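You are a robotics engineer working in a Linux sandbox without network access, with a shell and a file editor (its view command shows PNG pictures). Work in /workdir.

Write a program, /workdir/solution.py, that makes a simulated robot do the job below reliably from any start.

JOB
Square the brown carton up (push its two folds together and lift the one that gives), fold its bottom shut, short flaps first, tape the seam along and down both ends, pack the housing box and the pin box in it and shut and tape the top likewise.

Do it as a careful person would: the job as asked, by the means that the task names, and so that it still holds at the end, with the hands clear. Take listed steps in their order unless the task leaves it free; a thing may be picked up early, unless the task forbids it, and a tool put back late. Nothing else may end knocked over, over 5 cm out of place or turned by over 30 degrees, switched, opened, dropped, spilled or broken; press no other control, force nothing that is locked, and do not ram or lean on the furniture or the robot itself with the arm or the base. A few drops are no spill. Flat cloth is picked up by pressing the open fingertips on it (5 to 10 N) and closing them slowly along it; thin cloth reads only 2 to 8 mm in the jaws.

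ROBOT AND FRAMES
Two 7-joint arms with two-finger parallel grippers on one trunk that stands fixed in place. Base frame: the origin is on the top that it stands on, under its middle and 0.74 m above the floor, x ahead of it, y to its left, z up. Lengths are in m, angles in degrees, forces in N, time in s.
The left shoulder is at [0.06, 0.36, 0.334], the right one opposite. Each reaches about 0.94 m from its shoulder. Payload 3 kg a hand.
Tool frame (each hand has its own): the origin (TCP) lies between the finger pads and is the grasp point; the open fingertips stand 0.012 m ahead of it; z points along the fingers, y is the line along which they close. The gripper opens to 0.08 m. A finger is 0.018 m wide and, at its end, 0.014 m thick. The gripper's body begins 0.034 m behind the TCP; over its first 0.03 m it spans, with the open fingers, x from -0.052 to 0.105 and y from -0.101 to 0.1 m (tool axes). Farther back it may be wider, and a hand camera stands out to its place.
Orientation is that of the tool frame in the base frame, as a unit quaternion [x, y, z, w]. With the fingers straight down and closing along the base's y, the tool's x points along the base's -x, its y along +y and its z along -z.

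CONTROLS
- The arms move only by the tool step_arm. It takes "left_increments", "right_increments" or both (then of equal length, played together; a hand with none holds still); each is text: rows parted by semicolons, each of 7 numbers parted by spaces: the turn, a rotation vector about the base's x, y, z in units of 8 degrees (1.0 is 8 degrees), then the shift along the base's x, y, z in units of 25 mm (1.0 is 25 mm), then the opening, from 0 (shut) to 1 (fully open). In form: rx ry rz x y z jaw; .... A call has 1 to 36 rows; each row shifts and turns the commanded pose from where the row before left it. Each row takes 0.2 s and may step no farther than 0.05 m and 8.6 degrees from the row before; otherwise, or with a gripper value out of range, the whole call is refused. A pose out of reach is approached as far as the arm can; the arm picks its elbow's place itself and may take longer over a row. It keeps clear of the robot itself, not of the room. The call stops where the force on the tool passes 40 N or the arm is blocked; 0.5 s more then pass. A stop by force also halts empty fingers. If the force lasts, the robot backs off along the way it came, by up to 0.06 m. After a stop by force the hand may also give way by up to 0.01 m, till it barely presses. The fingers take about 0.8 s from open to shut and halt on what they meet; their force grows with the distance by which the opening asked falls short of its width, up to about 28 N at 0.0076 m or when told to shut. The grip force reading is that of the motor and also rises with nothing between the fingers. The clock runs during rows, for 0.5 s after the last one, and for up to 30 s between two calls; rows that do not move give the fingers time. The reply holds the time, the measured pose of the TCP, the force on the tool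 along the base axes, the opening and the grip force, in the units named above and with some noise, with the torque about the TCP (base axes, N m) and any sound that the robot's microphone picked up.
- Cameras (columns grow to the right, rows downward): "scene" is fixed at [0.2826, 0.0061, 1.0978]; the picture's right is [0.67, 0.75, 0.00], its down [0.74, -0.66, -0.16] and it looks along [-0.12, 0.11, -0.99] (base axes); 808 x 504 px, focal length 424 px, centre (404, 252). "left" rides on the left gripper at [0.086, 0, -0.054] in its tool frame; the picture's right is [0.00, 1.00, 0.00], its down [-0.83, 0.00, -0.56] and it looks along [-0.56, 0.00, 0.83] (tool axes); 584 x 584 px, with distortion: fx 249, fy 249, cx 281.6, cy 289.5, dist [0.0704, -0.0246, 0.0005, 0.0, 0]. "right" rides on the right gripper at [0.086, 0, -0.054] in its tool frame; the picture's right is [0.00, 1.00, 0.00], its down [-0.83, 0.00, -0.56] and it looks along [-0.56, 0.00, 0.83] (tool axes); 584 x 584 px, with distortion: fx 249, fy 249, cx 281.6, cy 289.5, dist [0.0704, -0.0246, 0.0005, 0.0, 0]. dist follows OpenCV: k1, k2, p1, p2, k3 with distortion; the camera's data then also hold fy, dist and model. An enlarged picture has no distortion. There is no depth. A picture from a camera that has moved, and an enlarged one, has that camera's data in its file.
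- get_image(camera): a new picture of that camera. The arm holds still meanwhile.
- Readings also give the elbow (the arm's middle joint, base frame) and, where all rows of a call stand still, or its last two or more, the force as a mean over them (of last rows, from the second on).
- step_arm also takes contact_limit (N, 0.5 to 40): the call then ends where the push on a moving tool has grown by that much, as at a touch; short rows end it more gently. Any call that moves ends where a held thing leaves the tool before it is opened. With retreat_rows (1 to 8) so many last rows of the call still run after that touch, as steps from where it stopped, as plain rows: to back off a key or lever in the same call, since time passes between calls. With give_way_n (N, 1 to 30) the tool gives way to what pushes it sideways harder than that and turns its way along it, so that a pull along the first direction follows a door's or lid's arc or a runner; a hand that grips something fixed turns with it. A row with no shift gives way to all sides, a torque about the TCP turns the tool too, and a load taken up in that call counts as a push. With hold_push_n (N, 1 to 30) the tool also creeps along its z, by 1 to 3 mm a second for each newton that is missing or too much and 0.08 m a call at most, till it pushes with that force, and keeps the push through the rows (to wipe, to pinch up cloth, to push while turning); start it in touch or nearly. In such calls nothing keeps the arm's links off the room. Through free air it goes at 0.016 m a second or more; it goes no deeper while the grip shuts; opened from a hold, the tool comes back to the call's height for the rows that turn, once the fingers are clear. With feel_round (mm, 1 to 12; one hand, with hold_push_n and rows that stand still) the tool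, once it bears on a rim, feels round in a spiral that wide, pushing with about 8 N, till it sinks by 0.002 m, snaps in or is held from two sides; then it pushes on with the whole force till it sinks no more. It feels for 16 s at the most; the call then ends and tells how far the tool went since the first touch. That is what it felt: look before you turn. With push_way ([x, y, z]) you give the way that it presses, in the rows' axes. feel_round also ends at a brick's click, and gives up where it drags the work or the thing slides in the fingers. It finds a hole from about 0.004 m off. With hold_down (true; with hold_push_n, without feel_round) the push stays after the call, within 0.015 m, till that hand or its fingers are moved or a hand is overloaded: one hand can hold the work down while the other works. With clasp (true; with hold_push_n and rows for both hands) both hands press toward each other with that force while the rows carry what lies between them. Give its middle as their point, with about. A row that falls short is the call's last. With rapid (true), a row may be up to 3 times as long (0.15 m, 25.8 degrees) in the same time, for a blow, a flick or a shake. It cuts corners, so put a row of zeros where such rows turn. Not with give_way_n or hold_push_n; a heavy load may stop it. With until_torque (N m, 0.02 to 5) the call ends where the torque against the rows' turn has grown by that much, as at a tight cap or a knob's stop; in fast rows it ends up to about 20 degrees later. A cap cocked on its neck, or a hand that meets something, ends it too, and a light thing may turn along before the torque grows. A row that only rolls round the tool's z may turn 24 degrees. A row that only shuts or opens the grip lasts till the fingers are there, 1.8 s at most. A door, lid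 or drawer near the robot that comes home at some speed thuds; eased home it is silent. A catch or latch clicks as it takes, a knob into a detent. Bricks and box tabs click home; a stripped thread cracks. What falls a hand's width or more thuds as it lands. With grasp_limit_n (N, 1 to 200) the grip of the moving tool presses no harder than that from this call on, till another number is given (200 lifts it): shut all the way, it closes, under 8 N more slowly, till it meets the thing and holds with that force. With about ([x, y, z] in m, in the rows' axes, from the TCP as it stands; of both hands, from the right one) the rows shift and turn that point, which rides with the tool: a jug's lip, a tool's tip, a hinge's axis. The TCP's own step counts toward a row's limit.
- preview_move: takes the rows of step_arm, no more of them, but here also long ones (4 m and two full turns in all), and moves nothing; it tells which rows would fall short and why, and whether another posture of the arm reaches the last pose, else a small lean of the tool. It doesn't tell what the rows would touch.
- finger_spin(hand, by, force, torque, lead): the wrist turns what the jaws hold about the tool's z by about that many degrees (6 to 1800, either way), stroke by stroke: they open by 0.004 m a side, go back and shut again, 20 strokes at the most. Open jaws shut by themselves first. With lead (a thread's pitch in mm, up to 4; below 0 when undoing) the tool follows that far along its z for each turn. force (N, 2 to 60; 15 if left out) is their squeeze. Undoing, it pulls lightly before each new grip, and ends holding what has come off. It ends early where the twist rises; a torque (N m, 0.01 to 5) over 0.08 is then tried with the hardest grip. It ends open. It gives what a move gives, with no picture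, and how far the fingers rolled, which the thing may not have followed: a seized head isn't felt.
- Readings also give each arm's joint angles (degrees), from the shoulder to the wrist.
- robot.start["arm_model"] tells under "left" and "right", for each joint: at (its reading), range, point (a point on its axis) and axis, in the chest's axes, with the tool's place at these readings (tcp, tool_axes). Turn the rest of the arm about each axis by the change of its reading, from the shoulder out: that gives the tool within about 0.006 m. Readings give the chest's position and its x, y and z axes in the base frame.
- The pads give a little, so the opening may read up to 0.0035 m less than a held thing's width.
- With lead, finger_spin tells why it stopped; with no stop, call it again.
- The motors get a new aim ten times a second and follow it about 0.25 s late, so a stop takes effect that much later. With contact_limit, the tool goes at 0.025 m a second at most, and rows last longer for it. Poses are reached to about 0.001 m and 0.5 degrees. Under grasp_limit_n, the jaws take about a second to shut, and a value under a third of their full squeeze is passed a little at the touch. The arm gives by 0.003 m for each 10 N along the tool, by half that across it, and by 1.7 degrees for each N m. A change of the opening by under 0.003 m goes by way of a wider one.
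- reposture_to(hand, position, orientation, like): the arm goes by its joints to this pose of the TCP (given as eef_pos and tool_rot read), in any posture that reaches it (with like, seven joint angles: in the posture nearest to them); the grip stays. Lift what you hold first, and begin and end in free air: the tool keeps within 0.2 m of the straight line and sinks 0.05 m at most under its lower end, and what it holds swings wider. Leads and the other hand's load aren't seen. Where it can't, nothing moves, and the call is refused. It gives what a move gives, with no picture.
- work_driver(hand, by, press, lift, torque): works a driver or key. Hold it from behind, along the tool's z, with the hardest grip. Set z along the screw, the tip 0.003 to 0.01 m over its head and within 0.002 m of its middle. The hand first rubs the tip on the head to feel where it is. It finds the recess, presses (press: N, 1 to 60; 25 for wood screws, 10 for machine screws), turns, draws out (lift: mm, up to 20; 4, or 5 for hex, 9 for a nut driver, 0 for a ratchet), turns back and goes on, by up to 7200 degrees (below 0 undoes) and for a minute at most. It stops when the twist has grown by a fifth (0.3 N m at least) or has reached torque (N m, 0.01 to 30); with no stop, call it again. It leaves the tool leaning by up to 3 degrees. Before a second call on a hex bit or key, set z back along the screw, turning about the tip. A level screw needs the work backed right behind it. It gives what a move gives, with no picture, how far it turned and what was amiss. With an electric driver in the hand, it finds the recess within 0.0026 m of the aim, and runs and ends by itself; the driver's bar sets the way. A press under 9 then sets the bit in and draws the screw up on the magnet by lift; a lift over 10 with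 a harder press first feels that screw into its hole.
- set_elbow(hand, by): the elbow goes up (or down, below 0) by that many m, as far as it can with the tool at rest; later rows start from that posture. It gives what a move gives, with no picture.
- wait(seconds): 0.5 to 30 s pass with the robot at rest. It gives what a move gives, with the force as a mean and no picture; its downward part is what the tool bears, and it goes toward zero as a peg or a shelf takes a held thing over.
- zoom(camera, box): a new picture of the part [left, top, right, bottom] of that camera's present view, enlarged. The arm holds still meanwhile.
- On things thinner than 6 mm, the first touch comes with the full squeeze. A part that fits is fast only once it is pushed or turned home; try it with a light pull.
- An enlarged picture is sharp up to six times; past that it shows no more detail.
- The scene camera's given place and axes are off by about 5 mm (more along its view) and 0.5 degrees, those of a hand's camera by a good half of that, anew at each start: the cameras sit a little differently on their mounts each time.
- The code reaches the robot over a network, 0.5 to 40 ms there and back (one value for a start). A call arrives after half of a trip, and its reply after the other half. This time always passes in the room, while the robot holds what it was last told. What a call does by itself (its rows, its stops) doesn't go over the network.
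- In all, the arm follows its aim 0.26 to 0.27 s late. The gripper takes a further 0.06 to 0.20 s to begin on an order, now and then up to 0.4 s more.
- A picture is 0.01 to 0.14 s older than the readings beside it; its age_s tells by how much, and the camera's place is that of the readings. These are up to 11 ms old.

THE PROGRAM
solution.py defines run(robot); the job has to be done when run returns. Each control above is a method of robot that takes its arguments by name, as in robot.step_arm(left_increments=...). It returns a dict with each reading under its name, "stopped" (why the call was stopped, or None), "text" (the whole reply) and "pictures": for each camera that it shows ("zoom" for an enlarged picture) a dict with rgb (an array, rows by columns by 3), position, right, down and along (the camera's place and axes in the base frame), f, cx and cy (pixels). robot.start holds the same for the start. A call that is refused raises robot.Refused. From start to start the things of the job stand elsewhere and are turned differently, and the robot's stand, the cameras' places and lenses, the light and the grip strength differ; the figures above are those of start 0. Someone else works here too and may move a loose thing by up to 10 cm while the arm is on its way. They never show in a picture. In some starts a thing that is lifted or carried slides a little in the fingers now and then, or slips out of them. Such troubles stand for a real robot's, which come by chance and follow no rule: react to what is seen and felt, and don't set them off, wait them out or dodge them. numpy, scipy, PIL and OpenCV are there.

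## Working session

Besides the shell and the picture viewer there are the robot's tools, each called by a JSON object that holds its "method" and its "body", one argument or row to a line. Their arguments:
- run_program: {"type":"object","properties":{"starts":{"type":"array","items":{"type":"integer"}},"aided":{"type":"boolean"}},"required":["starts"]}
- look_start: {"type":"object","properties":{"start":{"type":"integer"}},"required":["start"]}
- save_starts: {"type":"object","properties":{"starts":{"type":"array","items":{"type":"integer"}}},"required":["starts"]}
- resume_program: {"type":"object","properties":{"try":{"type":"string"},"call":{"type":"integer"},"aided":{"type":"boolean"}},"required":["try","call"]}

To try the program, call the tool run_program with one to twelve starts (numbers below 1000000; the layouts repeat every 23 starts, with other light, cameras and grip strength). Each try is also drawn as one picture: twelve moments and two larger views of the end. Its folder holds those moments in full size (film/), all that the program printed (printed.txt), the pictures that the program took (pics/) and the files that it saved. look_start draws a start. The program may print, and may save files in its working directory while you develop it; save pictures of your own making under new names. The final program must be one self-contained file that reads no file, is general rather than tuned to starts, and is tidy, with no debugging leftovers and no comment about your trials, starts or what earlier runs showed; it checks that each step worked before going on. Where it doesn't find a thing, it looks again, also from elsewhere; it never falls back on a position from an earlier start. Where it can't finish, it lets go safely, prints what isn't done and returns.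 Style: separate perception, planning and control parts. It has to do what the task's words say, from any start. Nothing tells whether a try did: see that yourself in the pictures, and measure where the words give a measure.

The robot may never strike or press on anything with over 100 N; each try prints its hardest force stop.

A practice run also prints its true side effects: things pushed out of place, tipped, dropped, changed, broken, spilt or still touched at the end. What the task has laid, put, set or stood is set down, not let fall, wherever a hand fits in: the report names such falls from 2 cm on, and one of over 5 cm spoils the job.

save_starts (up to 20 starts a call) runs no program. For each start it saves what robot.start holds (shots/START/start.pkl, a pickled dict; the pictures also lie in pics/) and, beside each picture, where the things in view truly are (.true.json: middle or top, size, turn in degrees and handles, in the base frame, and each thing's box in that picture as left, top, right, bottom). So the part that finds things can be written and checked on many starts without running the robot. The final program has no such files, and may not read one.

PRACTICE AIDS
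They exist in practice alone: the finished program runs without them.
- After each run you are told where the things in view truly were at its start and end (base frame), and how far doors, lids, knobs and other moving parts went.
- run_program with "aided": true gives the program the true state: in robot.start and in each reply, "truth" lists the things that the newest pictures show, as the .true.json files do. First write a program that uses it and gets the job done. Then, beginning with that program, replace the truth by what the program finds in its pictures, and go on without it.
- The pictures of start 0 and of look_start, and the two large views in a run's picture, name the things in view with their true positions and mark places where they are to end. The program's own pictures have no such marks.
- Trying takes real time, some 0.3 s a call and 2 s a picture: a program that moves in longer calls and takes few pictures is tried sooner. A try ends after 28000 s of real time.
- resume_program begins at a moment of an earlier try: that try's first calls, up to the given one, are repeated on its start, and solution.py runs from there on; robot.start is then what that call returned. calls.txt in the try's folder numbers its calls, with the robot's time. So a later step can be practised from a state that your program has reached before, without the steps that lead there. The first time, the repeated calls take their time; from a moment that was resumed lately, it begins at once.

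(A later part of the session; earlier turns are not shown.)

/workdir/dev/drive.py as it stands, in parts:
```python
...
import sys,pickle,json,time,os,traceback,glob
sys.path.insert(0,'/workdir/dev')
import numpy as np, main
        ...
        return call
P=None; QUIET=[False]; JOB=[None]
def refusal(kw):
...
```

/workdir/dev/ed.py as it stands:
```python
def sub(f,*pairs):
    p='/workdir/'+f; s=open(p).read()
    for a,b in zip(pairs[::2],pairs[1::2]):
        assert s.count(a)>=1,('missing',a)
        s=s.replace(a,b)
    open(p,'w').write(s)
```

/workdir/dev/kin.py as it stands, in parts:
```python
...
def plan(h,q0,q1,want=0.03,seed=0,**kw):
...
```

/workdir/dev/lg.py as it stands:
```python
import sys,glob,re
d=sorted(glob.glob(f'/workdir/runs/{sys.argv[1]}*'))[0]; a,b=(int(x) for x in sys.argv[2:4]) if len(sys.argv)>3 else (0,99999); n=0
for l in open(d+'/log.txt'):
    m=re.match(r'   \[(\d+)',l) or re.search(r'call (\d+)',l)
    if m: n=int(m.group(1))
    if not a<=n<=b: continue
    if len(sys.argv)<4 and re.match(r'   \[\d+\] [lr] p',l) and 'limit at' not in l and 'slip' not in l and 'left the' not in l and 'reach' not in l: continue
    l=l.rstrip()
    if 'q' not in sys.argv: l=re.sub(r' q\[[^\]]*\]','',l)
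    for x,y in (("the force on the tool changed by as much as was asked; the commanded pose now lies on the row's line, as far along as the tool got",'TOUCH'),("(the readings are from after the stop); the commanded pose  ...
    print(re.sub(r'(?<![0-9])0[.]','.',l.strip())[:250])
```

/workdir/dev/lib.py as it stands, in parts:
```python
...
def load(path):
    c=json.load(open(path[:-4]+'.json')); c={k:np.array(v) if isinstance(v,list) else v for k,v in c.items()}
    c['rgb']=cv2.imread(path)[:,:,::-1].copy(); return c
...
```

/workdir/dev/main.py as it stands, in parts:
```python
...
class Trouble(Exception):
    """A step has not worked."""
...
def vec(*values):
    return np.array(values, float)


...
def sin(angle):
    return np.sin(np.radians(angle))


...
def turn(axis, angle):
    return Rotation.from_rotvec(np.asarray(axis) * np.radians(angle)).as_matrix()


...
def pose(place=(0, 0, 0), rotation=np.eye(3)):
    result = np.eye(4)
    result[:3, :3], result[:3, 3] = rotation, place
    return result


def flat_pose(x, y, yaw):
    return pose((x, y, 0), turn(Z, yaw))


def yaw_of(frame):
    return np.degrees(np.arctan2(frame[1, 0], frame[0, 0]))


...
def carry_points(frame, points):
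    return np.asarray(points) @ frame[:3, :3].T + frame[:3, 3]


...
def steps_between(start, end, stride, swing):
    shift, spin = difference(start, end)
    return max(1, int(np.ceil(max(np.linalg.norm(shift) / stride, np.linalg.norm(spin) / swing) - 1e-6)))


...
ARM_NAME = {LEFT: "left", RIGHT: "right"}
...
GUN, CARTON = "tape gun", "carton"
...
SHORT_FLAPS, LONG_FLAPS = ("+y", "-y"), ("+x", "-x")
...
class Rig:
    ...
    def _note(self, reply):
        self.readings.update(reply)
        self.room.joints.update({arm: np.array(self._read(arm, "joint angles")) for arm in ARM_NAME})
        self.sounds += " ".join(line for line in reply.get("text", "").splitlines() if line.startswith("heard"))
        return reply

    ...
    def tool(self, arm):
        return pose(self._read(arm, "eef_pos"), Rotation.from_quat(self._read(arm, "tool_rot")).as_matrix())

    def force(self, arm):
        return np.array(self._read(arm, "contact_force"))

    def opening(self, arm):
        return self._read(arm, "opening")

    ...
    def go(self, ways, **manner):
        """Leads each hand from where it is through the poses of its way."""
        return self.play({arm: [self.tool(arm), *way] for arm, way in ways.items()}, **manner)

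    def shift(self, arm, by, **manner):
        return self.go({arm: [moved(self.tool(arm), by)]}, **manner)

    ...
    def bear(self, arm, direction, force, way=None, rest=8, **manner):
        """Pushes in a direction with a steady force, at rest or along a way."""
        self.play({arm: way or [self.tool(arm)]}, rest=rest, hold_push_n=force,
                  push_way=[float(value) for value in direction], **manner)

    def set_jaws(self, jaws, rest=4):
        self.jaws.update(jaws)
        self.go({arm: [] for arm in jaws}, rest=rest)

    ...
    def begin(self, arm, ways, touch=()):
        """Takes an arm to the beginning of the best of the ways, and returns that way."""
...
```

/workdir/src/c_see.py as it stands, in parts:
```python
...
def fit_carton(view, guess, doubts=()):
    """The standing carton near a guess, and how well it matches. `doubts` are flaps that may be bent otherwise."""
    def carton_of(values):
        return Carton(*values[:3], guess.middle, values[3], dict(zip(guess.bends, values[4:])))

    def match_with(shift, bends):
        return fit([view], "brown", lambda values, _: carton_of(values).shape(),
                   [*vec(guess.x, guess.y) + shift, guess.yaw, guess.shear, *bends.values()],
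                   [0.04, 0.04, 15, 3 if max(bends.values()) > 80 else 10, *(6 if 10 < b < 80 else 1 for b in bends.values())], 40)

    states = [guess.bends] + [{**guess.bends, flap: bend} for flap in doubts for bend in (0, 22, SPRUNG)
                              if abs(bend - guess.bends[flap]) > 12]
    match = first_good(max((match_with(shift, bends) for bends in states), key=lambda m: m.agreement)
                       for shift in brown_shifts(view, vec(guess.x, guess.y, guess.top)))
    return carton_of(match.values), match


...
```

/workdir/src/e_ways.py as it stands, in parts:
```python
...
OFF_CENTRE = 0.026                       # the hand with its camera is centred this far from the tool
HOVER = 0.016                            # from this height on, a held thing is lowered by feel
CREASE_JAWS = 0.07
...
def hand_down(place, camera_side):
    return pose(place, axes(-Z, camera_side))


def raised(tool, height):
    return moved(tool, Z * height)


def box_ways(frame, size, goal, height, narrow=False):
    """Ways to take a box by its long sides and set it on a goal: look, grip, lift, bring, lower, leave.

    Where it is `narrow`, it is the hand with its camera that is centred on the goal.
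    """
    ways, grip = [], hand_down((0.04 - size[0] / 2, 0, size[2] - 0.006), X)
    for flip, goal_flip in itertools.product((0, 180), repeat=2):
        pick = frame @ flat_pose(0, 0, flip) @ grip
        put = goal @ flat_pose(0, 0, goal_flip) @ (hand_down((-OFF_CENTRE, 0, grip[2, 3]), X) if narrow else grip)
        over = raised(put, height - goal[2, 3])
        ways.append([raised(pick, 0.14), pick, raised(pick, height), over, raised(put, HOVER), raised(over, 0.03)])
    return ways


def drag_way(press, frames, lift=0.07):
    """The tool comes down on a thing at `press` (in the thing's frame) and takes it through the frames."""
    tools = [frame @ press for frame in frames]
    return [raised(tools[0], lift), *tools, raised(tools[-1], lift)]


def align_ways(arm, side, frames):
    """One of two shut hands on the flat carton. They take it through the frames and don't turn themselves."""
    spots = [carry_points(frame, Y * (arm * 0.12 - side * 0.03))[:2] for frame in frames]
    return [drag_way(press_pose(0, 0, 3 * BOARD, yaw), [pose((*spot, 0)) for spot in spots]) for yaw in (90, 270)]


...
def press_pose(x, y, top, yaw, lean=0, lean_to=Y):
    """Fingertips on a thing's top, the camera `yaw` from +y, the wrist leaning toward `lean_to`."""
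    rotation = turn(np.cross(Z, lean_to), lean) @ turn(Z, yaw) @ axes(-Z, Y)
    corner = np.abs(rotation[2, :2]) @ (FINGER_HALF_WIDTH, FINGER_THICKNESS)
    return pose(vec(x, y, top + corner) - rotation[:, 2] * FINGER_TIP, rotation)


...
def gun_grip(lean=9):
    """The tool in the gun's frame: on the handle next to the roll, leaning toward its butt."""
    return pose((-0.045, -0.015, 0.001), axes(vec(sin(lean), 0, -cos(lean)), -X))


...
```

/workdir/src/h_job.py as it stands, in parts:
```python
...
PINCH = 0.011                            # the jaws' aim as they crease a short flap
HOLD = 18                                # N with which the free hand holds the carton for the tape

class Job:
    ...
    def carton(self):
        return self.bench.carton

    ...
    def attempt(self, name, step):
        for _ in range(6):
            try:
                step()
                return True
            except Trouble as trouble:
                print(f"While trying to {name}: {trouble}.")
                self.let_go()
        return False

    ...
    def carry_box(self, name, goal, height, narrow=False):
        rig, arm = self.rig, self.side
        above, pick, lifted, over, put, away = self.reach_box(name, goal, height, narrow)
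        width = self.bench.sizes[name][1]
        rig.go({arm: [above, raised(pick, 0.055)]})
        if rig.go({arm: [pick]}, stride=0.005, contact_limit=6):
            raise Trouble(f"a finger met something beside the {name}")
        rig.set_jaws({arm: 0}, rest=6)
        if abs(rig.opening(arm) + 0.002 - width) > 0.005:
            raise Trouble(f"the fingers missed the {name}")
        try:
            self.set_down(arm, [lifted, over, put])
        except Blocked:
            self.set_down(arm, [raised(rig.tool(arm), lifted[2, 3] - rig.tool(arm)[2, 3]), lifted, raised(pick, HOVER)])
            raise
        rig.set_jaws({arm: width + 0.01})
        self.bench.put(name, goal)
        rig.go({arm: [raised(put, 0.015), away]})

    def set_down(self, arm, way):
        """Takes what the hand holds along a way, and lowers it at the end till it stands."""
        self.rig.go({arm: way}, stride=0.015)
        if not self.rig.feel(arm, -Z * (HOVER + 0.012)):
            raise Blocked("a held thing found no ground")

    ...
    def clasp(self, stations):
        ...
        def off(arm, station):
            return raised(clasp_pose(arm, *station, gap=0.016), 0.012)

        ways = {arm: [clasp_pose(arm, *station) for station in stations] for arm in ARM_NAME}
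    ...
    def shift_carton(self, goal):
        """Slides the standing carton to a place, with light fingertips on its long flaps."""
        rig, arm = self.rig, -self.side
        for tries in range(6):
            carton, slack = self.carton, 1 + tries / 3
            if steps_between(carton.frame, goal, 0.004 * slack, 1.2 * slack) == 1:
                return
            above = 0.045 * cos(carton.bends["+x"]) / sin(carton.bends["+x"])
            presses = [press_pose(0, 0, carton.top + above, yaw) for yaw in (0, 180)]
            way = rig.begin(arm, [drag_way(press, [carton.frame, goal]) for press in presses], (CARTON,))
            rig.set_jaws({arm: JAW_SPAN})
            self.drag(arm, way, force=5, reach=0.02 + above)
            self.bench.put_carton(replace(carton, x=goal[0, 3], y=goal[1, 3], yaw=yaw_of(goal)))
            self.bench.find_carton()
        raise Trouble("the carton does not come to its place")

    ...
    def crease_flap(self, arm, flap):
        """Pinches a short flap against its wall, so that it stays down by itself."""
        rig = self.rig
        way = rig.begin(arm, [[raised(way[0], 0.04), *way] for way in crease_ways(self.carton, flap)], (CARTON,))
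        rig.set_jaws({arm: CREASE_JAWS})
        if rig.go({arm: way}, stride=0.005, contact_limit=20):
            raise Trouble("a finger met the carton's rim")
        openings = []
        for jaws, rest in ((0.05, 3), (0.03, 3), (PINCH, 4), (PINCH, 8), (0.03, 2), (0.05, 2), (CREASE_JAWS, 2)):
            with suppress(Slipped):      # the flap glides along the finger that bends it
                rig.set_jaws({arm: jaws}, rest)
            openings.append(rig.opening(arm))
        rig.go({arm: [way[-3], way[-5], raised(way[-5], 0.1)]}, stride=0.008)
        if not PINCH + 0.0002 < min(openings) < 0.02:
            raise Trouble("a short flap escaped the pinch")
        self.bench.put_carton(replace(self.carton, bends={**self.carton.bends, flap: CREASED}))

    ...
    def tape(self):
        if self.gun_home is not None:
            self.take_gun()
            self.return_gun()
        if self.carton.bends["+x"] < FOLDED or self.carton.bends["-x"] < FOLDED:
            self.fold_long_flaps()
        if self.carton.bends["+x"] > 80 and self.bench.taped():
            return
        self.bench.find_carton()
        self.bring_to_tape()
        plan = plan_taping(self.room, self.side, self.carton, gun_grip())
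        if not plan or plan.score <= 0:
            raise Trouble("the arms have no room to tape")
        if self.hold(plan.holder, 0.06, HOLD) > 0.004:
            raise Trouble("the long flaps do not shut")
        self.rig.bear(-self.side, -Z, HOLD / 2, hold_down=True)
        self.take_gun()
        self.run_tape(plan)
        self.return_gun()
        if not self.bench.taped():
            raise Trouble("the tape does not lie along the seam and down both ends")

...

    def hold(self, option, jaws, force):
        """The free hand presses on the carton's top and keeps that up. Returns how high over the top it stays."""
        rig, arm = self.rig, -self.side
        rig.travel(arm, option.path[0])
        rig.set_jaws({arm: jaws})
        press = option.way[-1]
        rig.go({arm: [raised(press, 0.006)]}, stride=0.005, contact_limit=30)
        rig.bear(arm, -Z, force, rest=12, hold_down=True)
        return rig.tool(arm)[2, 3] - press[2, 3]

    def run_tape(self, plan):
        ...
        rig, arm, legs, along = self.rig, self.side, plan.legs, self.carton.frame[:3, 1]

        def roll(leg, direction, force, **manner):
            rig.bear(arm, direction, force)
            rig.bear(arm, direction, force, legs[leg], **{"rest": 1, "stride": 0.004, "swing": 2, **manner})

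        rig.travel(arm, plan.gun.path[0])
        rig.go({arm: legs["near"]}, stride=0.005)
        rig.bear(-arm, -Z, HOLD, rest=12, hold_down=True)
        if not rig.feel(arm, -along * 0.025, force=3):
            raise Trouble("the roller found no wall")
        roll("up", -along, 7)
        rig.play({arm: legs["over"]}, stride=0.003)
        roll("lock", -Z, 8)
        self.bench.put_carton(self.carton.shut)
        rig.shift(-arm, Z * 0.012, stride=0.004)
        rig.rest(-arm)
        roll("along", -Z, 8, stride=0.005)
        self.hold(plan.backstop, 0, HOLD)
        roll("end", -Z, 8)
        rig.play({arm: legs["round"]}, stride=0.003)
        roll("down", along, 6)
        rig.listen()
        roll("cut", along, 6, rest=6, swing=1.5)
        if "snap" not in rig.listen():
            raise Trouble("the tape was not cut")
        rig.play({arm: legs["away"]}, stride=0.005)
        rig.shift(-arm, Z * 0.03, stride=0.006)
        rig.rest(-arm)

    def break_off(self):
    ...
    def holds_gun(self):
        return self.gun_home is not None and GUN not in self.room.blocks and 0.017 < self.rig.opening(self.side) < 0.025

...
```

```bash
cd /workdir; python3 dev/lg.py 077_start1 273 480 | grep -v -e REFUSED -e ' rp' | cut -c1-170 | head -120
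```

```text
[273|pic24] fit_carton [.192,.027,-1.272,-1.874,94.645,94.792,46.353,45.433] a.99 v1.00 |
[275] r p[.1871,-.0528,.2807] F[.9,-.2,-.2] o.0599
[276] r p[.1878,-.052,.2141] F[.5,-.3,8.0] o.0594 {lim: 30}
[277] r p[.1876,-.0521,.2032] F[.6,-3.2,16.9] o.0591 {push: 18,'hold_down': True}
[278] r p[.1875,-.0521,.2036] F[2.1,-.7,9.4] o.0592 {push: 9.0,'hold_down': True}
[281|pic25] find_gun [.086,.536,190.757] a.95 v.91 |
[286] l p[.1271,.559,.075] F[.6,1.2,.1] o.0604 r p[.1873,-.0521,.2034] F[.9,.4,9.5] o.0597
[287] l p[.1276,.5588,.0299] F[.1,-.4,1.3] o.0604 r p[.1873,-.0521,.2034] F[1.0,.6,9.2] o.0597 {lim: 6}
[288] l p[.1276,.5589,.0299] F[-.6,1.2,2.9] o.0219 r p[.1873,-.0521,.2034] F[.4,-.6,10.6] o.0597
[289] l p[.1271,.5582,.0751] F[.3,-1.0,-4.4] o.0219 r p[.1873,-.0521,.2034] F[-.2,-.9,9.2] o.0597
[295] l p[.1995,.3231,.2477] F[-.6,.2,-4.8] o.0219 r p[.1877,-.0521,.2034] F[-.1,.9,8.8] o.0598
[296] r p[.1874,-.052,.2032] F[.4,-3.3,17.9] o.0598 {push: 18,'hold_down': True}
[297] l p[.1997,.3115,.2477] F[-.4,1.2,-3.2] o.0219 r p[.1874,-.052,.2032] F[.8,-3.2,16.1] o.0598 {lim: 3} stopped in row 8 (left hand): TOUCH
[298] l p[.1995,.3098,.2479] F[.6,6.9,-3.2] o.0219 r p[.1873,-.052,.2032] F[1.2,-3.9,16.8] o.0598 {push: 7}
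[299] l p[.1993,.2945,.3224] F[-.3,-.4,-4.0] o.0223 r p[.1873,-.052,.2032] F[.1,-2.4,17.4] o.0598 {push: 7} heard: rip,rip
[300] l p[.1988,.2622,.3528] F[.3,-.6,-3.7] o.0221 r p[.1873,-.052,.2032] F[.0,-2.7,17.6] o.0598
[301] l p[.1986,.2624,.3464] F[.1,.2,.7] o.0218 r p[.1873,-.0519,.2032] F[.2,-2.6,17.3] o.0598 {push: 8} heard: rip
[302] l p[.198,.222,.3512] F[-.4,1.2,5.8] o.0223 r p[.1873,-.0519,.2032] F[-.5,-4.0,16.2] o.0598 {push: 8} heard: rip
[303] r p[.1882,-.0529,.2094] F[-.5,.2,-.3] o.06
[306] l p[.1983,.2218,.3511] F[.5,-.3,5.0] o.0224 {push: 8}
[307] l p[.195,.0664,.3849] F[.5,1.9,6.3] o.0229 {push: 8} heard: rip,rip
[308] l p[.1909,-.0946,.3795] F[.6,-1.0,1.0] o.0216 {push: 8} heard: snap
[309] l p[.1878,-.1953,.3523] F[-.4,-.8,2.2] o.0216 {push: 8}
[320] r p[.1382,.1129,.2357] F[.4,-.2,.3] o.0
[321] r p[.1387,.1127,.2112] F[-.4,-.7,-.6] o.0 {lim: 30}
[322] r p[.1374,.1132,.2032] F[.1,-5.4,16.5] o.0 {push: 18,'hold_down': True}
[323] l p[.1874,-.1954,.35] F[-.5,-1.0,6.7] o.0216 r p[.1374,.1132,.2031] F[.1,-5.8,17.9] o.0 {push: 8}
[324] l p[.1875,-.2204,.3428] F[-.4,.3,6.4] o.022 r p[.1374,.1133,.2031] F[-.1,-6.1,17.8] o.0 {push: 8}
[325] l p[.1873,-.237,.3256] F[-.2,-.4,-4.0] o.0219 r p[.1375,.1138,.2032] F[-1.2,-3.5,17.7] o.0
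[326] l p[.1874,-.2287,.3255] F[-.1,-.9,-3.3] o.0219 r p[.1379,.1142,.2032] F[.7,-1.9,16.3] o.0 {push: 6}
[327] l p[.1873,-.2233,.2689] F[-.7,-4.9,-3.0] o.0219 r p[.1382,.1152,.203] F[.6,1.5,18.4] o.0 {push: 6}
[328] l p[.1875,-.2223,.2682] F[-.6,-3.8,-3.7] o.0221 r p[.1382,.1152,.203] F[.3,2.2,18.7] o.0 {push: 6}
[329] l p[.1885,-.1911,.2956] F[.0,-2.5,-1.8] o.0221 r p[.1382,.1152,.203] F[.8,1.3,18.2] o.0 {push: 6}
While trying to tape the bottom: the tape was not cut.
[330] l p[.1894,-.201,.3066] F[.4,-.4,-3.6] o.0221 r p[.1381,.1151,.203] F[1.0,1.1,18.6] o.0
[331] r p[.139,.1124,.2666] F[-.6,-.4,.8] o.0
[339] l p[.2877,-.2012,.4351] F[.2,.3,-3.9] o.0221
[339] plan left .26 [-88,14,36,159,140,-22,-2]
[346] l p[.128,.5598,.0468] F[-1.4,-1.4,-4.1] o.0219
[347] l p[.1276,.5602,.0304] F[-.1,-.1,-3.5] o.0219 {lim: 2.5} stopped in row 10 (left hand): TOUCH
[348] l p[.1267,.559,.0302] F[-.2,.1,.6] o.0596
[349] l p[.1266,.5594,.0814] F[.5,.2,.1] o.0596
[353] l p[.4116,.3603,.7904] F[-.5,-1.3,.1] o.072
[356|pic26] fit_carton [.184,.031,-.999,-1.836,89.908,90.0,89.739,89.971] a.92 v1.00 |
[356|pic26] seam_taped False |
[358|pic27] fit_carton [.184,.031,-.946,-1.904,89.814,90.0,89.535,89.956] a.91 v1.00 |
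[360] r p[.1844,.031,.2733] F[-.4,.6,-.2] o.0797
[361] r p[.1843,.0301,.2148] F[-.5,-.2,-1.0] o.0797 {lim: 10}
[362] r p[.1839,.03,.2012] F[-.7,.1,.4] o.0797 {lim: 2.5} stopped in row 9 (right hand): TOUCH
[363] r p[.184,.0301,.2009] F[.6,.7,3.8] o.0796 {push: 5}
[364] r p[.1892,.0243,.2009] F[-1.7,1.2,5.1] o.0796 {push: 5}
[365] r p[.1896,.0227,.2685] F[.7,-.1,.5] o.0797
[367|pic28] fit_carton [.19,.024,-.897,-1.868,89.733,90.0,89.279,89.979] a.91 v1.00 |
[372] r p[.1858,-.0548,.2812] F[.3,.1,.3] o.06
[373] r p[.1862,-.0551,.2115] F[-.9,-.1,-.7] o.06 {lim: 30}
[374] r p[.1854,-.0549,.2034] F[.4,-5.8,18.5] o.06 {push: 18,'hold_down': True}
[375] r p[.1855,-.0549,.2036] F[1.3,-2.8,8.0] o.06 {push: 9.0,'hold_down': True}
[378|pic29] find_gun [.087,.535,191.267] a.94 v.90 |
[383] l p[.1282,.5579,.0746] F[-.1,-.6,-.1] o.0601 r p[.1858,-.0548,.2036] F[.6,-2.5,13.0] o.06
[384] l p[.1274,.558,.03] F[.6,-.5,.1] o.0601 r p[.1858,-.0547,.2035] F[.0,-3.8,12.0] o.06 {lim: 6}
[385] l p[.1275,.5582,.03] F[-.5,.6,-.1] o.0222
[386] l p[.1288,.5584,.0752] F[-.5,.0,-3.3] o.0222
[392] l p[.1956,.3202,.2465] F[.0,-.3,-3.7] o.0222 r p[.1857,-.0544,.2036] F[.1,-2.5,8.1] o.06
[393] r p[.1859,-.0543,.2034] F[-.3,-4.9,16.8] o.06 {push: 18,'hold_down': True}
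[394] l p[.1949,.3089,.2468] F[-.2,2.0,-3.8] o.0222 r p[.1859,-.0543,.2034] F[-.3,-4.3,17.0] o.06 {lim: 3} stopped in row 9 (left hand): TOUCH
[395] l p[.1948,.3078,.2473] F[.3,5.3,-3.8] o.0222 r p[.1859,-.0543,.2033] F[-1.0,-4.0,17.0] o.06 {push: 7}
[396] l p[.1947,.292,.3214] F[-.3,-.3,-4.4] o.0221 r p[.1859,-.0543,.2033] F[.2,-4.0,17.9] o.06 {push: 7} heard: rip,rip
[397] l p[.1947,.2603,.3518] F[-.1,-.4,-4.3] o.0221 r p[.1859,-.0543,.2033] F[.2,-4.6,17.6] o.06
[398] l p[.1945,.2606,.3463] F[-.5,.3,2.3] o.0218 r p[.1859,-.0542,.2033] F[-.3,-4.4,17.8] o.06 {push: 8} heard: rip
[399] l p[.1935,.2194,.3513] F[.1,-.1,4.2] o.022 r p[.1859,-.0542,.2033] F[-.6,-3.9,17.7] o.06 {push: 8} heard: rip
[400] r p[.186,-.0552,.2103] F[.0,-.5,-.4] o.06
[405] l p[.1931,.2193,.3512] F[1.1,-.1,4.4] o.0221 {push: 8}
[406] l p[.1892,.0651,.3841] F[1.3,1.3,8.0] o.0229 {push: 8} heard: rip,rip,rip,rip
[407] l p[.1859,-.0957,.3782] F[-.4,-.9,-.5] o.022 {push: 8} heard: rip,rip,rip
[408] l p[.1836,-.1967,.3518] F[.6,1.3,1.5] o.022 {push: 8} heard: rip,rip,rip
[416] r p[.136,.1109,.2353] F[-.7,-.4,-.8] o.0
[417] r p[.1358,.1092,.2122] F[.2,.1,-.7] o.0 {lim: 30}
[418] r p[.1347,.1093,.2031] F[.1,-6.8,19.3] o.0 {push: 18,'hold_down': True}
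[419] l p[.1834,-.1967,.3502] F[-.5,-.6,3.8] o.022 r p[.1347,.1093,.2031] F[.8,-6.9,19.5] o.0 {push: 8}
[420] l p[.1828,-.2219,.3432] F[.5,-.2,-4.1] o.022 r p[.1349,.1103,.2033] F[1.2,-4.6,19.4] o.0 {push: 8}
[421] l p[.1823,-.2384,.3264] F[.9,-.1,-4.0] o.022 r p[.1349,.1103,.2033] F[1.1,-4.0,18.5] o.0
[422] l p[.1831,-.2304,.3268] F[-.1,-.7,-3.9] o.022 r p[.1349,.1107,.2033] F[1.5,-2.6,18.6] o.0 {push: 6}
[423] l p[.1827,-.2247,.2696] F[-.8,-4.2,-3.0] o.022 r p[.1346,.1111,.2032] F[1.3,-.9,15.5] o.0 {push: 6}
[424] l p[.1827,-.2231,.2692] F[.1,-4.8,-3.0] o.0218 r p[.1343,.1113,.2032] F[.2,.5,18.5] o.0 {push: 6}
[425] l p[.1834,-.1894,.297] F[-.7,-5.7,-1.2] o.022 r p[.1343,.1116,.2032] F[.5,-1.5,16.9] o.0 {push: 6} heard: snap
[426] l p[.1828,-.2092,.3056] F[-.1,-.3,-3.6] o.022 r p[.1344,.1116,.2032] F[.1,-.9,16.6] o.0
[427] r p[.1354,.1091,.229] F[-.4,-.7,-.9] o.0
[432] plan left .20 [-88,14,36,159,140,-22,-2]
[435] l p[.5571,.8655,.4465] F[.1,.1,-4.8] o.0216
[439] l p[.1269,.5582,.0457] F[-.3,.0,-4.1] o.0216
[440] l p[.1276,.5599,.0304] F[-.5,-.2,-4.4] o.0216 {lim: 2.5} stopped in row 10 (left hand): TOUCH
[441] l p[.1278,.5582,.0298] F[.0,.8,-.9] o.0598
[442] l p[.1274,.5583,.0793] F[-.5,.2,.6] o.0598
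[449|pic30] fit_carton [.192,.03,2.185,-1.919,89.907,89.962,89.67,90.025] a.91 v1.00 |
[449|pic30] seam_taped True |
[449] plan right .50 [72,5,5,122,-1,53,-195]
[456|pic31] end_taped True |
[464|pic32] end_taped False |
While trying to tape the bottom: the tape does not lie along the seam and down both ends.
[465] l p[.1983,-.1196,.2709] F[-.4,1.0,-.2] o.0718
[466] l p[.1978,-.1194,.32] F[.5,-.1,.2] o.0718
[473|pic33] fit_carton [.193,.03,2.171,-1.958,89.846,89.923,89.429,90.139] a.90 v1.00 |
[473|pic33] seam_taped True |
[480|pic34] end_taped True |
```

```bash
cd /workdir; python3 dev/lg.py 077_start6 184 194 | cut -c1-120;  python3 dev/lg.py 077_start6 238 250 | cut -c1-120; for r in 077_start6 077_start1 077_start15; do grep -A3 "'contact_limit': 2}" runs/$r/log.txt | grep "'contact_limit': 25" | sed 's/ o0.*//; s/, /,/g' | cut -c1-70; done; grep -E "o0.0(09|1[0-9])" runs/077_start{1,15,6}/log.txt | sed 's/.*log.txt: *//; s/ p\[.*F/ F/; s/ q\[.*//' | tr '\n' ';'
```

```text
[184] r p[.2227,.121,.1626] F[.5,-.6,4.0] o.0696 {lim: 20}
[185] r p[.2227,.121,.1626] F[.0,-1.4,3.6] o.0696 {lim: 20}
[186] r p[.2227,.121,.1626] F[-.5,-.8,3.1] o.05
[187] r p[.2226,.1211,.1624] F[-.6,.5,2.8] o.031
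[188] r p[.2221,.1211,.1618] F[.5,.2,.6] o.0111  stopped in row 2 (right hand): the held thing left the tool; the comman
[189] r p[.2221,.1211,.1618] F[.3,-.1,1.2] o.0111
[190] r p[.2223,.1212,.1627] F[.9,-.5,3.7] o.0304
[191] r p[.2223,.121,.162] F[-.2,-.2,1.8] o.0502
[192] r p[.2223,.121,.1622] F[.3,.4,1.2] o.0705
[193] r p[.2222,.1082,.299] F[.1,.4,-.4] o.0705
While trying to fold the bottom's short flaps: a short flap escaped the pinch.
[194] r p[.2222,.1082,.2989] F[.1,-.1,-.4] o.0798
[239] l p[.2026,-.1107,.2852] F[.1,-.1,-.4] o.0701
[240] l p[.2051,-.0993,.1643] F[.6,.8,3.9] o.0701 {lim: 20}
[241] l p[.2051,-.0993,.1644] F[.2,1.3,4.0] o.0701 {lim: 20}
[242] l p[.2051,-.0998,.1641] F[.8,1.5,3.9] o.0504
[243] l p[.205,-.0996,.164] F[.9,-.7,1.0] o.0285  stopped in row 2 (left hand): the held thing left the tool; the comman
[244] l p[.2051,-.0995,.1641] F[.7,.3,.0] o.0094  stopped in row 2 (left hand): the held thing left the tool; the comman
[245] l p[.2053,-.0993,.1644] F[.2,.2,-1.0] o.0113
[246] l p[.2054,-.0992,.1648] F[-.6,.9,2.4] o.0302
[247] l p[.2053,-.0991,.164] F[-1.1,.8,2.6] o.0506
[248] l p[.2051,-.1,.1644] F[-.7,.1,.6] o.0706
[249] l p[.2059,-.0855,.2982] F[.6,.1,.3] o.0706
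While trying to fold the bottom's short flaps: a short flap escaped the pinch.
[250] l p[.2059,-.0855,.2982] F[.4,.2,-.2] o.0799
   [176] r p[0.2107,0.0382,0.204] F[-0.1,-0.3,3.5]
   [177] r p[0.2108,0.038,0.1994] F[-0.6,-0.5,2.8]
   [226] l p[0.1649,-0.0072,0.2022] F[-0.9,-1.2,2.5]
   [227] l p[0.1653,-0.0066,0.1989] F[-0.9,-1.4,2.5]
   [281] r p[0.2046,0.0414,0.2079] F[0.4,0.3,-0.8]
   [282] r p[0.2053,0.0422,0.2038] F[0.1,-0.2,-0.3]
   [300] r p[0.2106,0.0411,0.2028] F[-1.1,-0.2,4.2]
   [301] r p[0.2106,0.0411,0.2027] F[-1.4,-0.2,2.4]
   [313] r p[0.1916,0.008,0.2043] F[-0.1,-0.1,3.8]
   [314] r p[0.1916,0.008,0.2043] F[1.1,-0.4,3.4]
   [738] r p[0.2486,0.0414,0.1149] F[0.7,1.7,1.8]
   [739] r p[0.2485,0.0412,0.1144] F[0.5,0.7,1.8]
   [765] l p[0.1964,-0.0338,0.1136] F[-0.8,-0.4,2.6]
   [766] l p[0.1964,-0.0338,0.1136] F[-0.2,0.5,2.4]
   [823] r p[0.2254,-0.0058,0.1245] F[-2.5,0.6,3.8]
   [824] r p[0.225,-0.0058,0.1202] F[-0.1,-0.3,3.1]
   [836] r p[0.227,0.0386,0.1223] F[1.9,1.6,3.2]
   [837] r p[0.2265,0.0382,0.1185] F[3.1,2.4,2.8]
   [172] r p[0.2223,0.0423,0.1992] F[-0.5,2.1,2.3]
   [173] r p[0.2223,0.0423,0.1989] F[-0.1,0.3,2.4]
   [208] l p[0.175,-0.0226,0.1984] F[0.0,0.4,3.1]
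   [209] l p[0.175,-0.0226,0.1983] F[-1.1,0.5,2.4]
   [245] r p[0.2089,0.0379,0.2037] F[-0.6,-0.8,3.1]
   [246] r p[0.2089,0.0379,0.2037] F[-1.1,-0.6,3.9]
   [257] r p[0.1987,0.006,0.2058] F[0.9,1.9,5.4]
   [258] r p[0.1985,0.0057,0.2053] F[0.1,1.7,5.6]
   [165] l p[0.232,-0.0409,0.1988] F[-0.5,-0.1,3.1]
   [166] l p[0.232,-0.0409,0.1988] F[0.4,0.5,2.9]
   [201] r p[0.225,0.0384,0.1993] F[1.2,0.0,3.0]
   [202] r p[0.225,0.0385,0.1994] F[1.4,-1.3,2.6]
   [238] l p[0.2072,-0.0228,0.2034] F[-0.8,0.6,2.6]
   [239] l p[0.2072,-0.0228,0.2034] F[-1.9,0.1,3.5]
   [251] l p[0.2067,-0.0172,0.2048] F[1.9,-0.6,3.4]
   [252] l p[0.2067,-0.0172,0.2048] F[1.0,0.0,3.8]
[192] r F[-0.9, 0.9, 2.5] o0.0135;[193] r F[-0.4, 0.7, 2.9] o0.0133;[229] l F[-0.2, 0.2, 0.4] o0.0127;[230] l F[-0.3, -0.7, 0.2] o0.0126;[185] l F[0.3, -0.6, -0.7] o0.0123;[186] l F[0.5, -0.7, 0.2] o0.0123;[222] r F[0.6, 0.2, 3.0] o0.0127;[223] r F[-0.1, 0.5, 3.0] o0.0127;[188] r F[0.5, 0.2, 0.6] o0.0111;[189] r F[0.3, -0.1, 1.2] o0.0111;[210] r F[0.8, -0.1, 0.0] o0.0118;[211] r F[0.2, 0.3, -0.5] o0.0118;[244] l F[0.7, 0.3, 0.0] o0.0094;[245] l F[0.2, 0.2, -1.0] o0.0113;[265] l F[-0.1, -1.6, 2.4] o0.0118;[266] l F[-0.4, -1.9, 3.0] o0.0118;[749] r F[-0.2, 1.0, 2.4] o0.0117;[750] r F[1.1, 1.5, 2.9] o0.0117;[807] l F[-0.2, -1.4, 2.8] o0.0116;[808] l F[0.0, -0.2, 2.4] o0.0116;
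```

```bash
cd /workdir; python3 dev/lg.py 077_start1 464 560 | grep -v -e REFUSED -e ' rp' | cut -c1-150 | head -20; ls runs/077_start1/pics | grep -v json | sed -n '24,42p' | tr '\n' ' '; cat dev/sheet.py
```

```text
[464|pic32] end_taped False |
While trying to tape the bottom: the tape does not lie along the seam and down both ends.
[465] l p[.1983,-.1196,.2709] F[-.4,1.0,-.2] o.0718
[466] l p[.1978,-.1194,.32] F[.5,-.1,.2] o.0718
[473|pic33] fit_carton [.193,.03,2.171,-1.958,89.846,89.923,89.429,90.139] a.90 v1.00 |
[473|pic33] seam_taped True |
[480|pic34] end_taped True |
[488|pic35] end_taped False |
[494|pic36] fit_carton [.192,.03,2.131,-1.961,89.793,89.887,89.177,90.252] a.91 v1.00 |
[496] r p[.192,.0305,.2732] F[.0,-.2,.5] o.0796
[497] r p[.1918,.0304,.2157] F[-.5,.1,-.7] o.0796 {lim: 10}
[498] r p[.1922,.0308,.201] F[-.2,.0,.8] o.0796 {lim: 2.5} stopped in row 9 (right hand): TOUCH
[499] r p[.1926,.0308,.2009] F[.0,1.0,4.5] o.0796 {push: 5}
[500] r p[.1906,.0247,.2009] F[.1,.6,6.3] o.0802 {push: 5}
[501] r p[.1905,.0241,.2685] F[.1,-.1,-.9] o.0797
[503|pic37] fit_carton [.191,.024,.52,-1.814,89.717,89.887,88.963,90.364] a.89 v1.00 |
[508] r p[.1889,-.0555,.2807] F[.2,-.5,.5] o.0598
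[509] r p[.1893,-.0555,.2121] F[.1,.8,.2] o.0598 {lim: 30}
[510] r p[.1894,-.0552,.2034] F[.5,-5.4,16.0] o.0598 {push: 18,'hold_down': True}
[511] r p[.1894,-.0552,.2035] F[.5,-2.8,9.5] o.0598 {push: 9.0,'hold_down': True}
293_right.png 306_right.png 308_right.png 319_right.png 327_left.png 408_right.png 410_right.png 419_right.png 431_left.png 506_right.png 513_right.png 522_left.png 531_right.png 538_right.png 546_left.png 553_right.png 562_right.png 573_left.png 645_right.png """sheet.py run[_start] [first last|a,b,c] [-c cols] [-h height] [-n filter]: contact sheet -> view/a.png"""
import sys,glob,cv2,numpy as np,os
a=sys.argv[1:]; cols=3; H=420
if '-c' in a: i=a.index('-c'); cols=int(a[i+1]); del a[i:i+2]
if '-h' in a: i=a.index('-h'); H=int(a[i+1]); del a[i:i+2]
pat=''
if '-n' in a: i=a.index('-n'); pat=a[i+1]; del a[i:i+2]
r,*s=a[0].split('_'); runs=sorted(glob.glob(f'/workdir/runs/{int(r):03d}_start{s[0] if s else "*"}'))
num=lambda f:int(os.path.basename(f).split('_')[0]); fs=[]
for run in runs:
    g=sorted(glob.glob(run+'/pics/*.png'))
    if len(a)>1 and ',' in a[1]: g=[f for f in g if num(f) in [int(x) for x in a[1].split(',') if x]]
    else: g=[f for f in g if (int(a[1]) if len(a)>1 else 1)<=num(f)<=(int(a[2]) if len(a)>2 else 9999)]
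    fs+=[f for f in g if pat in os.path.basename(f)]
ims=[]
for f in fs:
    im=cv2.imread(f); im=cv2.resize(im,(int(im.shape[1]*H/im.shape[0]),H),interpolation=cv2.INTER_AREA)
    g=np.percentile(im,98); im=np.clip(im*(235/max(g,120)),0,255).astype(np.uint8)
    cv2.putText(im,f.split('/')[-3][9:]+':'+os.path.basename(f)[:-4],(4,16),0,0.5,(0,255,255),1); ims.append(im)
rows=[np.hstack(ims[i:i+cols]) for i in range(0,len(ims),cols)]; W=max(r.shape[1] for r in rows)
cv2.imwrite('/workdir/view/a.png',np.vstack([np.pad(r,((0,0),(0,W-r.shape[1]),(0,0))) for r in rows])); print(runs,len(fs))
```

```bash
cd /workdir; python3 dev/sheet.py 77_1 319,408,419,431,522,546 -c 3 -h 400 >/dev/null; python3 dev/lg.py 077_start1 520 625 | grep -e heard -e taped -e While -e fit_c -e "push: 6" | cut -c1-70,100-170
```

```text
[532] l p[.1892,.2934,.3216] F[-.3,-.1,-3.5] o.0223 r p[.1886,-.0547,. {push: 7} heard: rip,rip
[534] l p[.19,.262,.3458] F[.5,.3,3.2] o.0218 r p[.1886,-.0546,.2033] : 8} heard: rip
[535] l p[.1899,.2212,.3512] F[.5,.8,6.2] o.0222 r p[.1886,-.0546,.203sh: 8} heard: rip
[543] l p[.19,.0664,.3845] F[.6,1.5,6.5] o.0228 {push: 8} heard: rip,r
[544] l p[.1903,-.0941,.3791] F[-.2,.7,-.1] o.022 {push: 8} heard: rip
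[545] l p[.1897,-.1949,.3529] F[.1,-.8,1.4] o.022 {push: 8} heard: rip
While trying to tape the bottom: the right arm found no way.
[563] l p[.288,-.2071,.4931] F[-.2,.0,-5.3] o.022  heard: snap
[581|pic39] fit_carton [.191,.025,.338,-1.86,89.934,90.0,89.749,90.058
[581|pic39] seam_taped True |
[588|pic40] end_taped True |
[596|pic41] end_taped False |
[602|pic42] fit_carton [.191,.025,.373,-1.87,89.866,90.0,89.449,90.122
[612|pic43] fit_carton [.19,.024,.187,-1.773,89.824,90.0,89.19,90.167]
```

View /workdir/view/a.png

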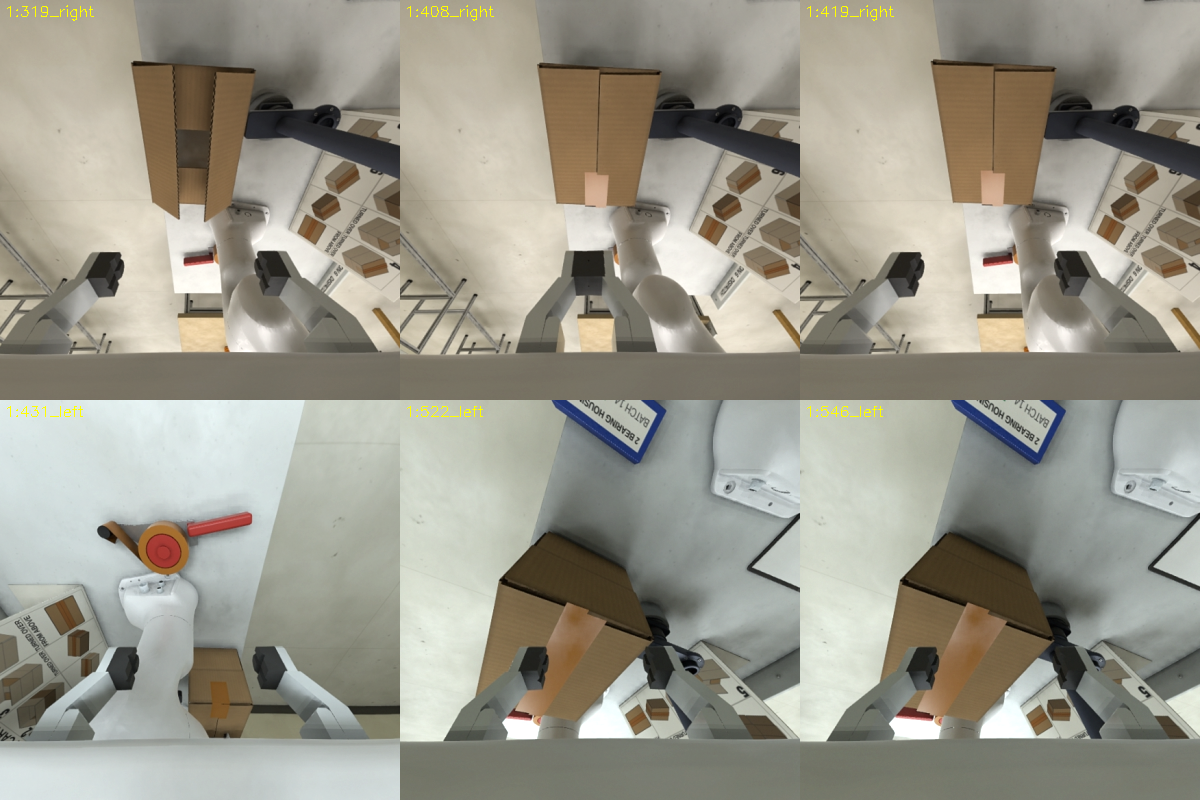

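```bash
cd /workdir; cat > /tmp/e1.py <<'EOF'
import sys; sys.path.insert(0,'/workdir/dev')
from ed import sub
sub('src/c_see.py','''for flap in doubts for bend in (0, 22, SPRUNG)
                              if abs''','''for flap in doubts
                              for bend in ((0, 22, SPRUNG) if flap in LONG_FLAPS else (0, SPRUNG)) if abs''')
sub('src/e_ways.py','''    """Ways to take a box by its long sides and set it on a goal: look, grip, lift, bring, lower, leave.

    Where it is `narrow`, it is the hand with its camera that is centred on the goal.
    """
    ways, grip = [], hand_down((0.04 - size[0] / 2, 0, size[2] - 0.006), X)
    for flip, goal_flip in itertools.product((0, 180), repeat=2):
        pick = frame @ flat_pose(0, 0, flip) @ grip
        put = goal @ flat_pose(0, 0, goal_flip) @ (hand_down((-OFF_CENTRE, 0, grip[2, 3]), X) if narrow else grip)
        over = raised(put, height - goal[2, 3])
        ways.append([raised(pick, 0.14), pick, raised(pick, height), over, raised(put, HOVER), raised(over, 0.03)])
''','''    """Ways to take a box by its long sides and set it on a goal: look, grip, lift, bring, lower, leave.

    Where it is `narrow`, it is the hand with its camera that is centred on the goal. Deep down
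    there, the box is set on one edge, so that the wrist stays over the flaps.
    """
    ways, grip = [], hand_down((0.04 - size[0] / 2, 0, size[2] - 0.006), X)
    tilts = (8, -8) if narrow and goal[2, 3] < 0.02 else (0,)
    for flip, goal_flip, tilt in itertools.product((0, 180), (0, 180), tilts):
        pick, tilted = frame @ flat_pose(0, 0, flip) @ grip, pose(Z * size[1] / 2 * sin(abs(tilt)), turn(X, tilt))
        put = goal @ tilted @ flat_pose(0, 0, goal_flip) @ (hand_down((-OFF_CENTRE, 0, grip[2, 3]), X) if narrow else grip)
        over = raised(put, height - goal[2, 3])
        ways.append([raised(pick, 0.14), pick, raised(pick, height), over, put, raised(over, 0.03)])
''','carry_points(frame, Y * (arm * 0.12 - side * 0.03))','carry_points(frame, vec(0.04, arm * 0.15 - side * 0.03, 0))')
sub('src/h_job.py','self.set_down(arm, [lifted, over, put])','self.set_down(arm, [lifted, over, raised(put, HOVER)])',
'rig.go({arm: [raised(put, 0.015), away]})','rig.go({arm: [raised(put, 0.03), away]}, stride=0.012)',
'''        for _ in range(6):
            try:
                step()''','''        for _ in range(8):
            try:
                step()''',
'''        openings = []
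        for jaws, rest in ((0.05, 3), (0.03, 3), (PINCH, 4), (PINCH, 8), (0.03, 2), (0.05, 2), (CREASE_JAWS, 2)):
            with suppress(Slipped):      # the flap glides along the finger that bends it
                rig.set_jaws({arm: jaws}, rest)
            openings.append(rig.opening(arm))
''','''        spring = rig.force(arm)[2]
        for jaws, rest in ((0.05, 3), (0.03, 3), (PINCH, 4), (PINCH, 8), (0.03, 2), (0.05, 2), (CREASE_JAWS, 2)):
            with suppress(Slipped):      # the flap glides along the finger that bends it
                rig.set_jaws({arm: jaws}, rest)
            spring = max(spring, rig.force(arm)[2])
''','if not PINCH + 0.0002 < min(openings) < 0.02:','if spring < 1.3:',
'''            presses = [press_pose(0, 0, carton.top + above, yaw) for yaw in (0, 180)]
            way = rig.begin(arm, [drag_way(press, [carton.frame, goal]) for press in presses], (CARTON,))
''','''            presses = [press_pose(0, 0, carton.top + above, yaw) for yaw in (0, 180)]
            frames = [carton.frame, goal @ flat_pose(0, 0, np.clip(2 * (yaw_of(goal) - carton.yaw), -5 - tries, 5 + tries)), goal]
            way = rig.begin(arm, [drag_way(press, frames) for press in presses], (CARTON,))
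''','''with light fingertips on its long flaps."""''','''with light fingertips on its long flaps. These give, so the hand turns too far."""''',
'steps_between(carton.frame, goal, 0.004 * slack, 1.2 * slack)','steps_between(carton.frame, goal, 0.004 * slack, 1.5 * slack)',
'''        if self.hold(plan.holder, 0.06, HOLD) > 0.004:
            raise Trouble("the long flaps do not shut")
        self.rig.bear(-self.side, -Z, HOLD / 2, hold_down=True)
''','''        if self.hold(plan.holder, 0.06) > 0.004:
            raise Trouble("the long flaps do not shut")
''','''        rig.bear(-arm, -Z, HOLD, rest=12, hold_down=True)
''','','self.hold(plan.backstop, 0, HOLD)','self.hold(plan.backstop, 0)','def hold(self, option, jaws, force):','def hold(self, option, jaws):',
'''        rig.bear(arm, -Z, force, rest=12, hold_down=True)
        return rig''','''        rig.bear(arm, -Z, 1.5 * HOLD, rest=12)
        rig.bear(arm, -Z, HOLD, hold_down=True)
        return rig''','HOLD = 18  ','HOLD = 11  ',
'''        rig.shift(-arm, Z * 0.03, stride=0.006)
        rig.rest(-arm)
''','''        rig.shift(-arm, Z * 0.09, stride=0.006, exact=False)
        with suppress(Blocked):
            rig.rest(-arm)
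''')
sub('dev/drive.py',"            return r\n        return call","            if PEEK[0] and name=='step_arm' and JOB[0].holds_gun() and abs(JOB[0].rig.tool(JOB[0].side)[1,3])<0.4: peek(s,r)\n            return r\n        return call",
"P=None; QUIET","""PEEK=[False]
def peek(s,r):
    job=JOB[0]; job.rig._note(r); T={}
    for c in('scene',ARM_NAME[-job.side]):
        q=s._r.get_image(camera=c); s.n+=1; T.update({t['name']:t for t in q['truth']})
    G=job.rig.tool(job.side)@np.linalg.inv(gun_grip())
    pickle.dump((G,T,job.carton),open(f'peek_{s.n:04d}.pkl','wb'))
P=None; QUIET""")
EOF
python3 /tmp/e1.py; python3 - <<'EOF'
import json
for c in('scene','left','right'):
  for t in json.load(open(f'/workdir/shots/1/pics/000_{c}.true.json'))['things']:
    if 'gun' in t['name'] or 'left wall' in t['name'] or t['name']=='brown carton': print(c,t)
for c in('scene','left','right'):
  for t in json.load(open(f'/workdir/shots/15/pics/000_{c}.true.json'))['things']:
    if 'gun' in t['name']: print(c,t)
EOF
sh dev/d2.sh 1,4 15,13 | grep -v -e raise_walls
```

```text
scene {'name': 'red tape gun', 'centre': [0.246, -0.492, 0.029], 'size': [0.307, 0.125, 0.058], 'yaw': 3.0, 'tilt': 0, 'foot_top_z': [0.0, 0.058], 'handles': [[0.153, -0.515, 0.029]], 'box': [472, 156, 547, 231]}
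left {'name': 'red tape gun', 'centre': [0.246, -0.492, 0.029], 'size': [0.307, 0.125, 0.058], 'yaw': 3.0, 'tilt': 0, 'foot_top_z': [0.0, 0.058], 'handles': [[0.153, -0.515, 0.029]]}
right {'name': 'red tape gun', 'centre': [0.246, -0.492, 0.029], 'size': [0.307, 0.125, 0.058], 'yaw': 3.0, 'tilt': 0, 'foot_top_z': [0.0, 0.058], 'handles': [[0.153, -0.515, 0.029]], 'box': [-32, -31, 125, 123]}
== 1 side 1 40s
   plan 0.56 x0.190 g0.59 h1.48 b0.52 
   plan 0.83 x0.205 g0.78 h1.48 b1.42 
== 4 side -1 24s
   park_boxes/carry_box/reach_box 0.11 jm:13.026 dex:0.137 base:0.011 housing box:-0.008 pin box:0.003
   park_boxes/carry_box/reach_box 0.11 jm:13.026 dex:0.137 base:0.011 housing box:-0.000 pin box:0.003
   square_up/draw_flat_carton/align_flat_carton/begin_both/paired 0.20 jm:3.261 dex:0.058 post:0.025 other:-0.039
   plan 0.95 x0.205 g0.94 h0.90 b1.48 
   plan 0.51 x0.190 g0.74 h0.47 b1.48 
== 15 side -1 37s
   park_boxes/carry_box/reach_box 0.11 jm:41.213 dex:0.096 base:0.020 other:0.030 housing box:-0.008 pin box:0.003
   park_boxes/carry_box/reach_box 0.11 jm:41.213 dex:0.096 base:0.020 other:0.032 housing box:-0.000 pin box:0.003
   plan 0.85 x0.205 g0.81 h0.90 b1.48 
   plan 0.39 x0.180 g0.36 h0.36 b1.48 jm:15.855 dex:0.076 base:0.017 self:0.013 other:-0.050 pin box:0.023 leaflet:0.011 | jm:8.104 dex:0.027 carton:0.023 | jm:24.195 dex:0.165
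== 13 side -1 38s
   plan 0.75 x0.205 g0.71 h0.97 b1.48 
   tape/take_gun/free_gun 0.25 jm:5.174 dex:0.064 base:0.006 tape gun:0.001
   tape/take_gun 0.22 jm:6.339 dex:0.016 base:0.007 tape gun:-0.030
   !tape/take_gun err0.006 jm4 gap0.005
   tape/return_gun 0.22 jm:6.339 dex:0.016 base:0.007 leaflet:0.015
   !tape/return_gun/set_down err0.005 jm6 gap0.007
   !tape/return_gun err0.005 jm4 gap0.005
   plan 0.17 x0.180 g0.14 h0.36 b1.48 jm:15.855 dex:0.076 base:0.017 self:0.013 other:-0.050 pin box:0.023 leaflet:0.002 | jm:8.104 dex:0.027 carton:0.023 | jm:24.195 dex:0.165
```

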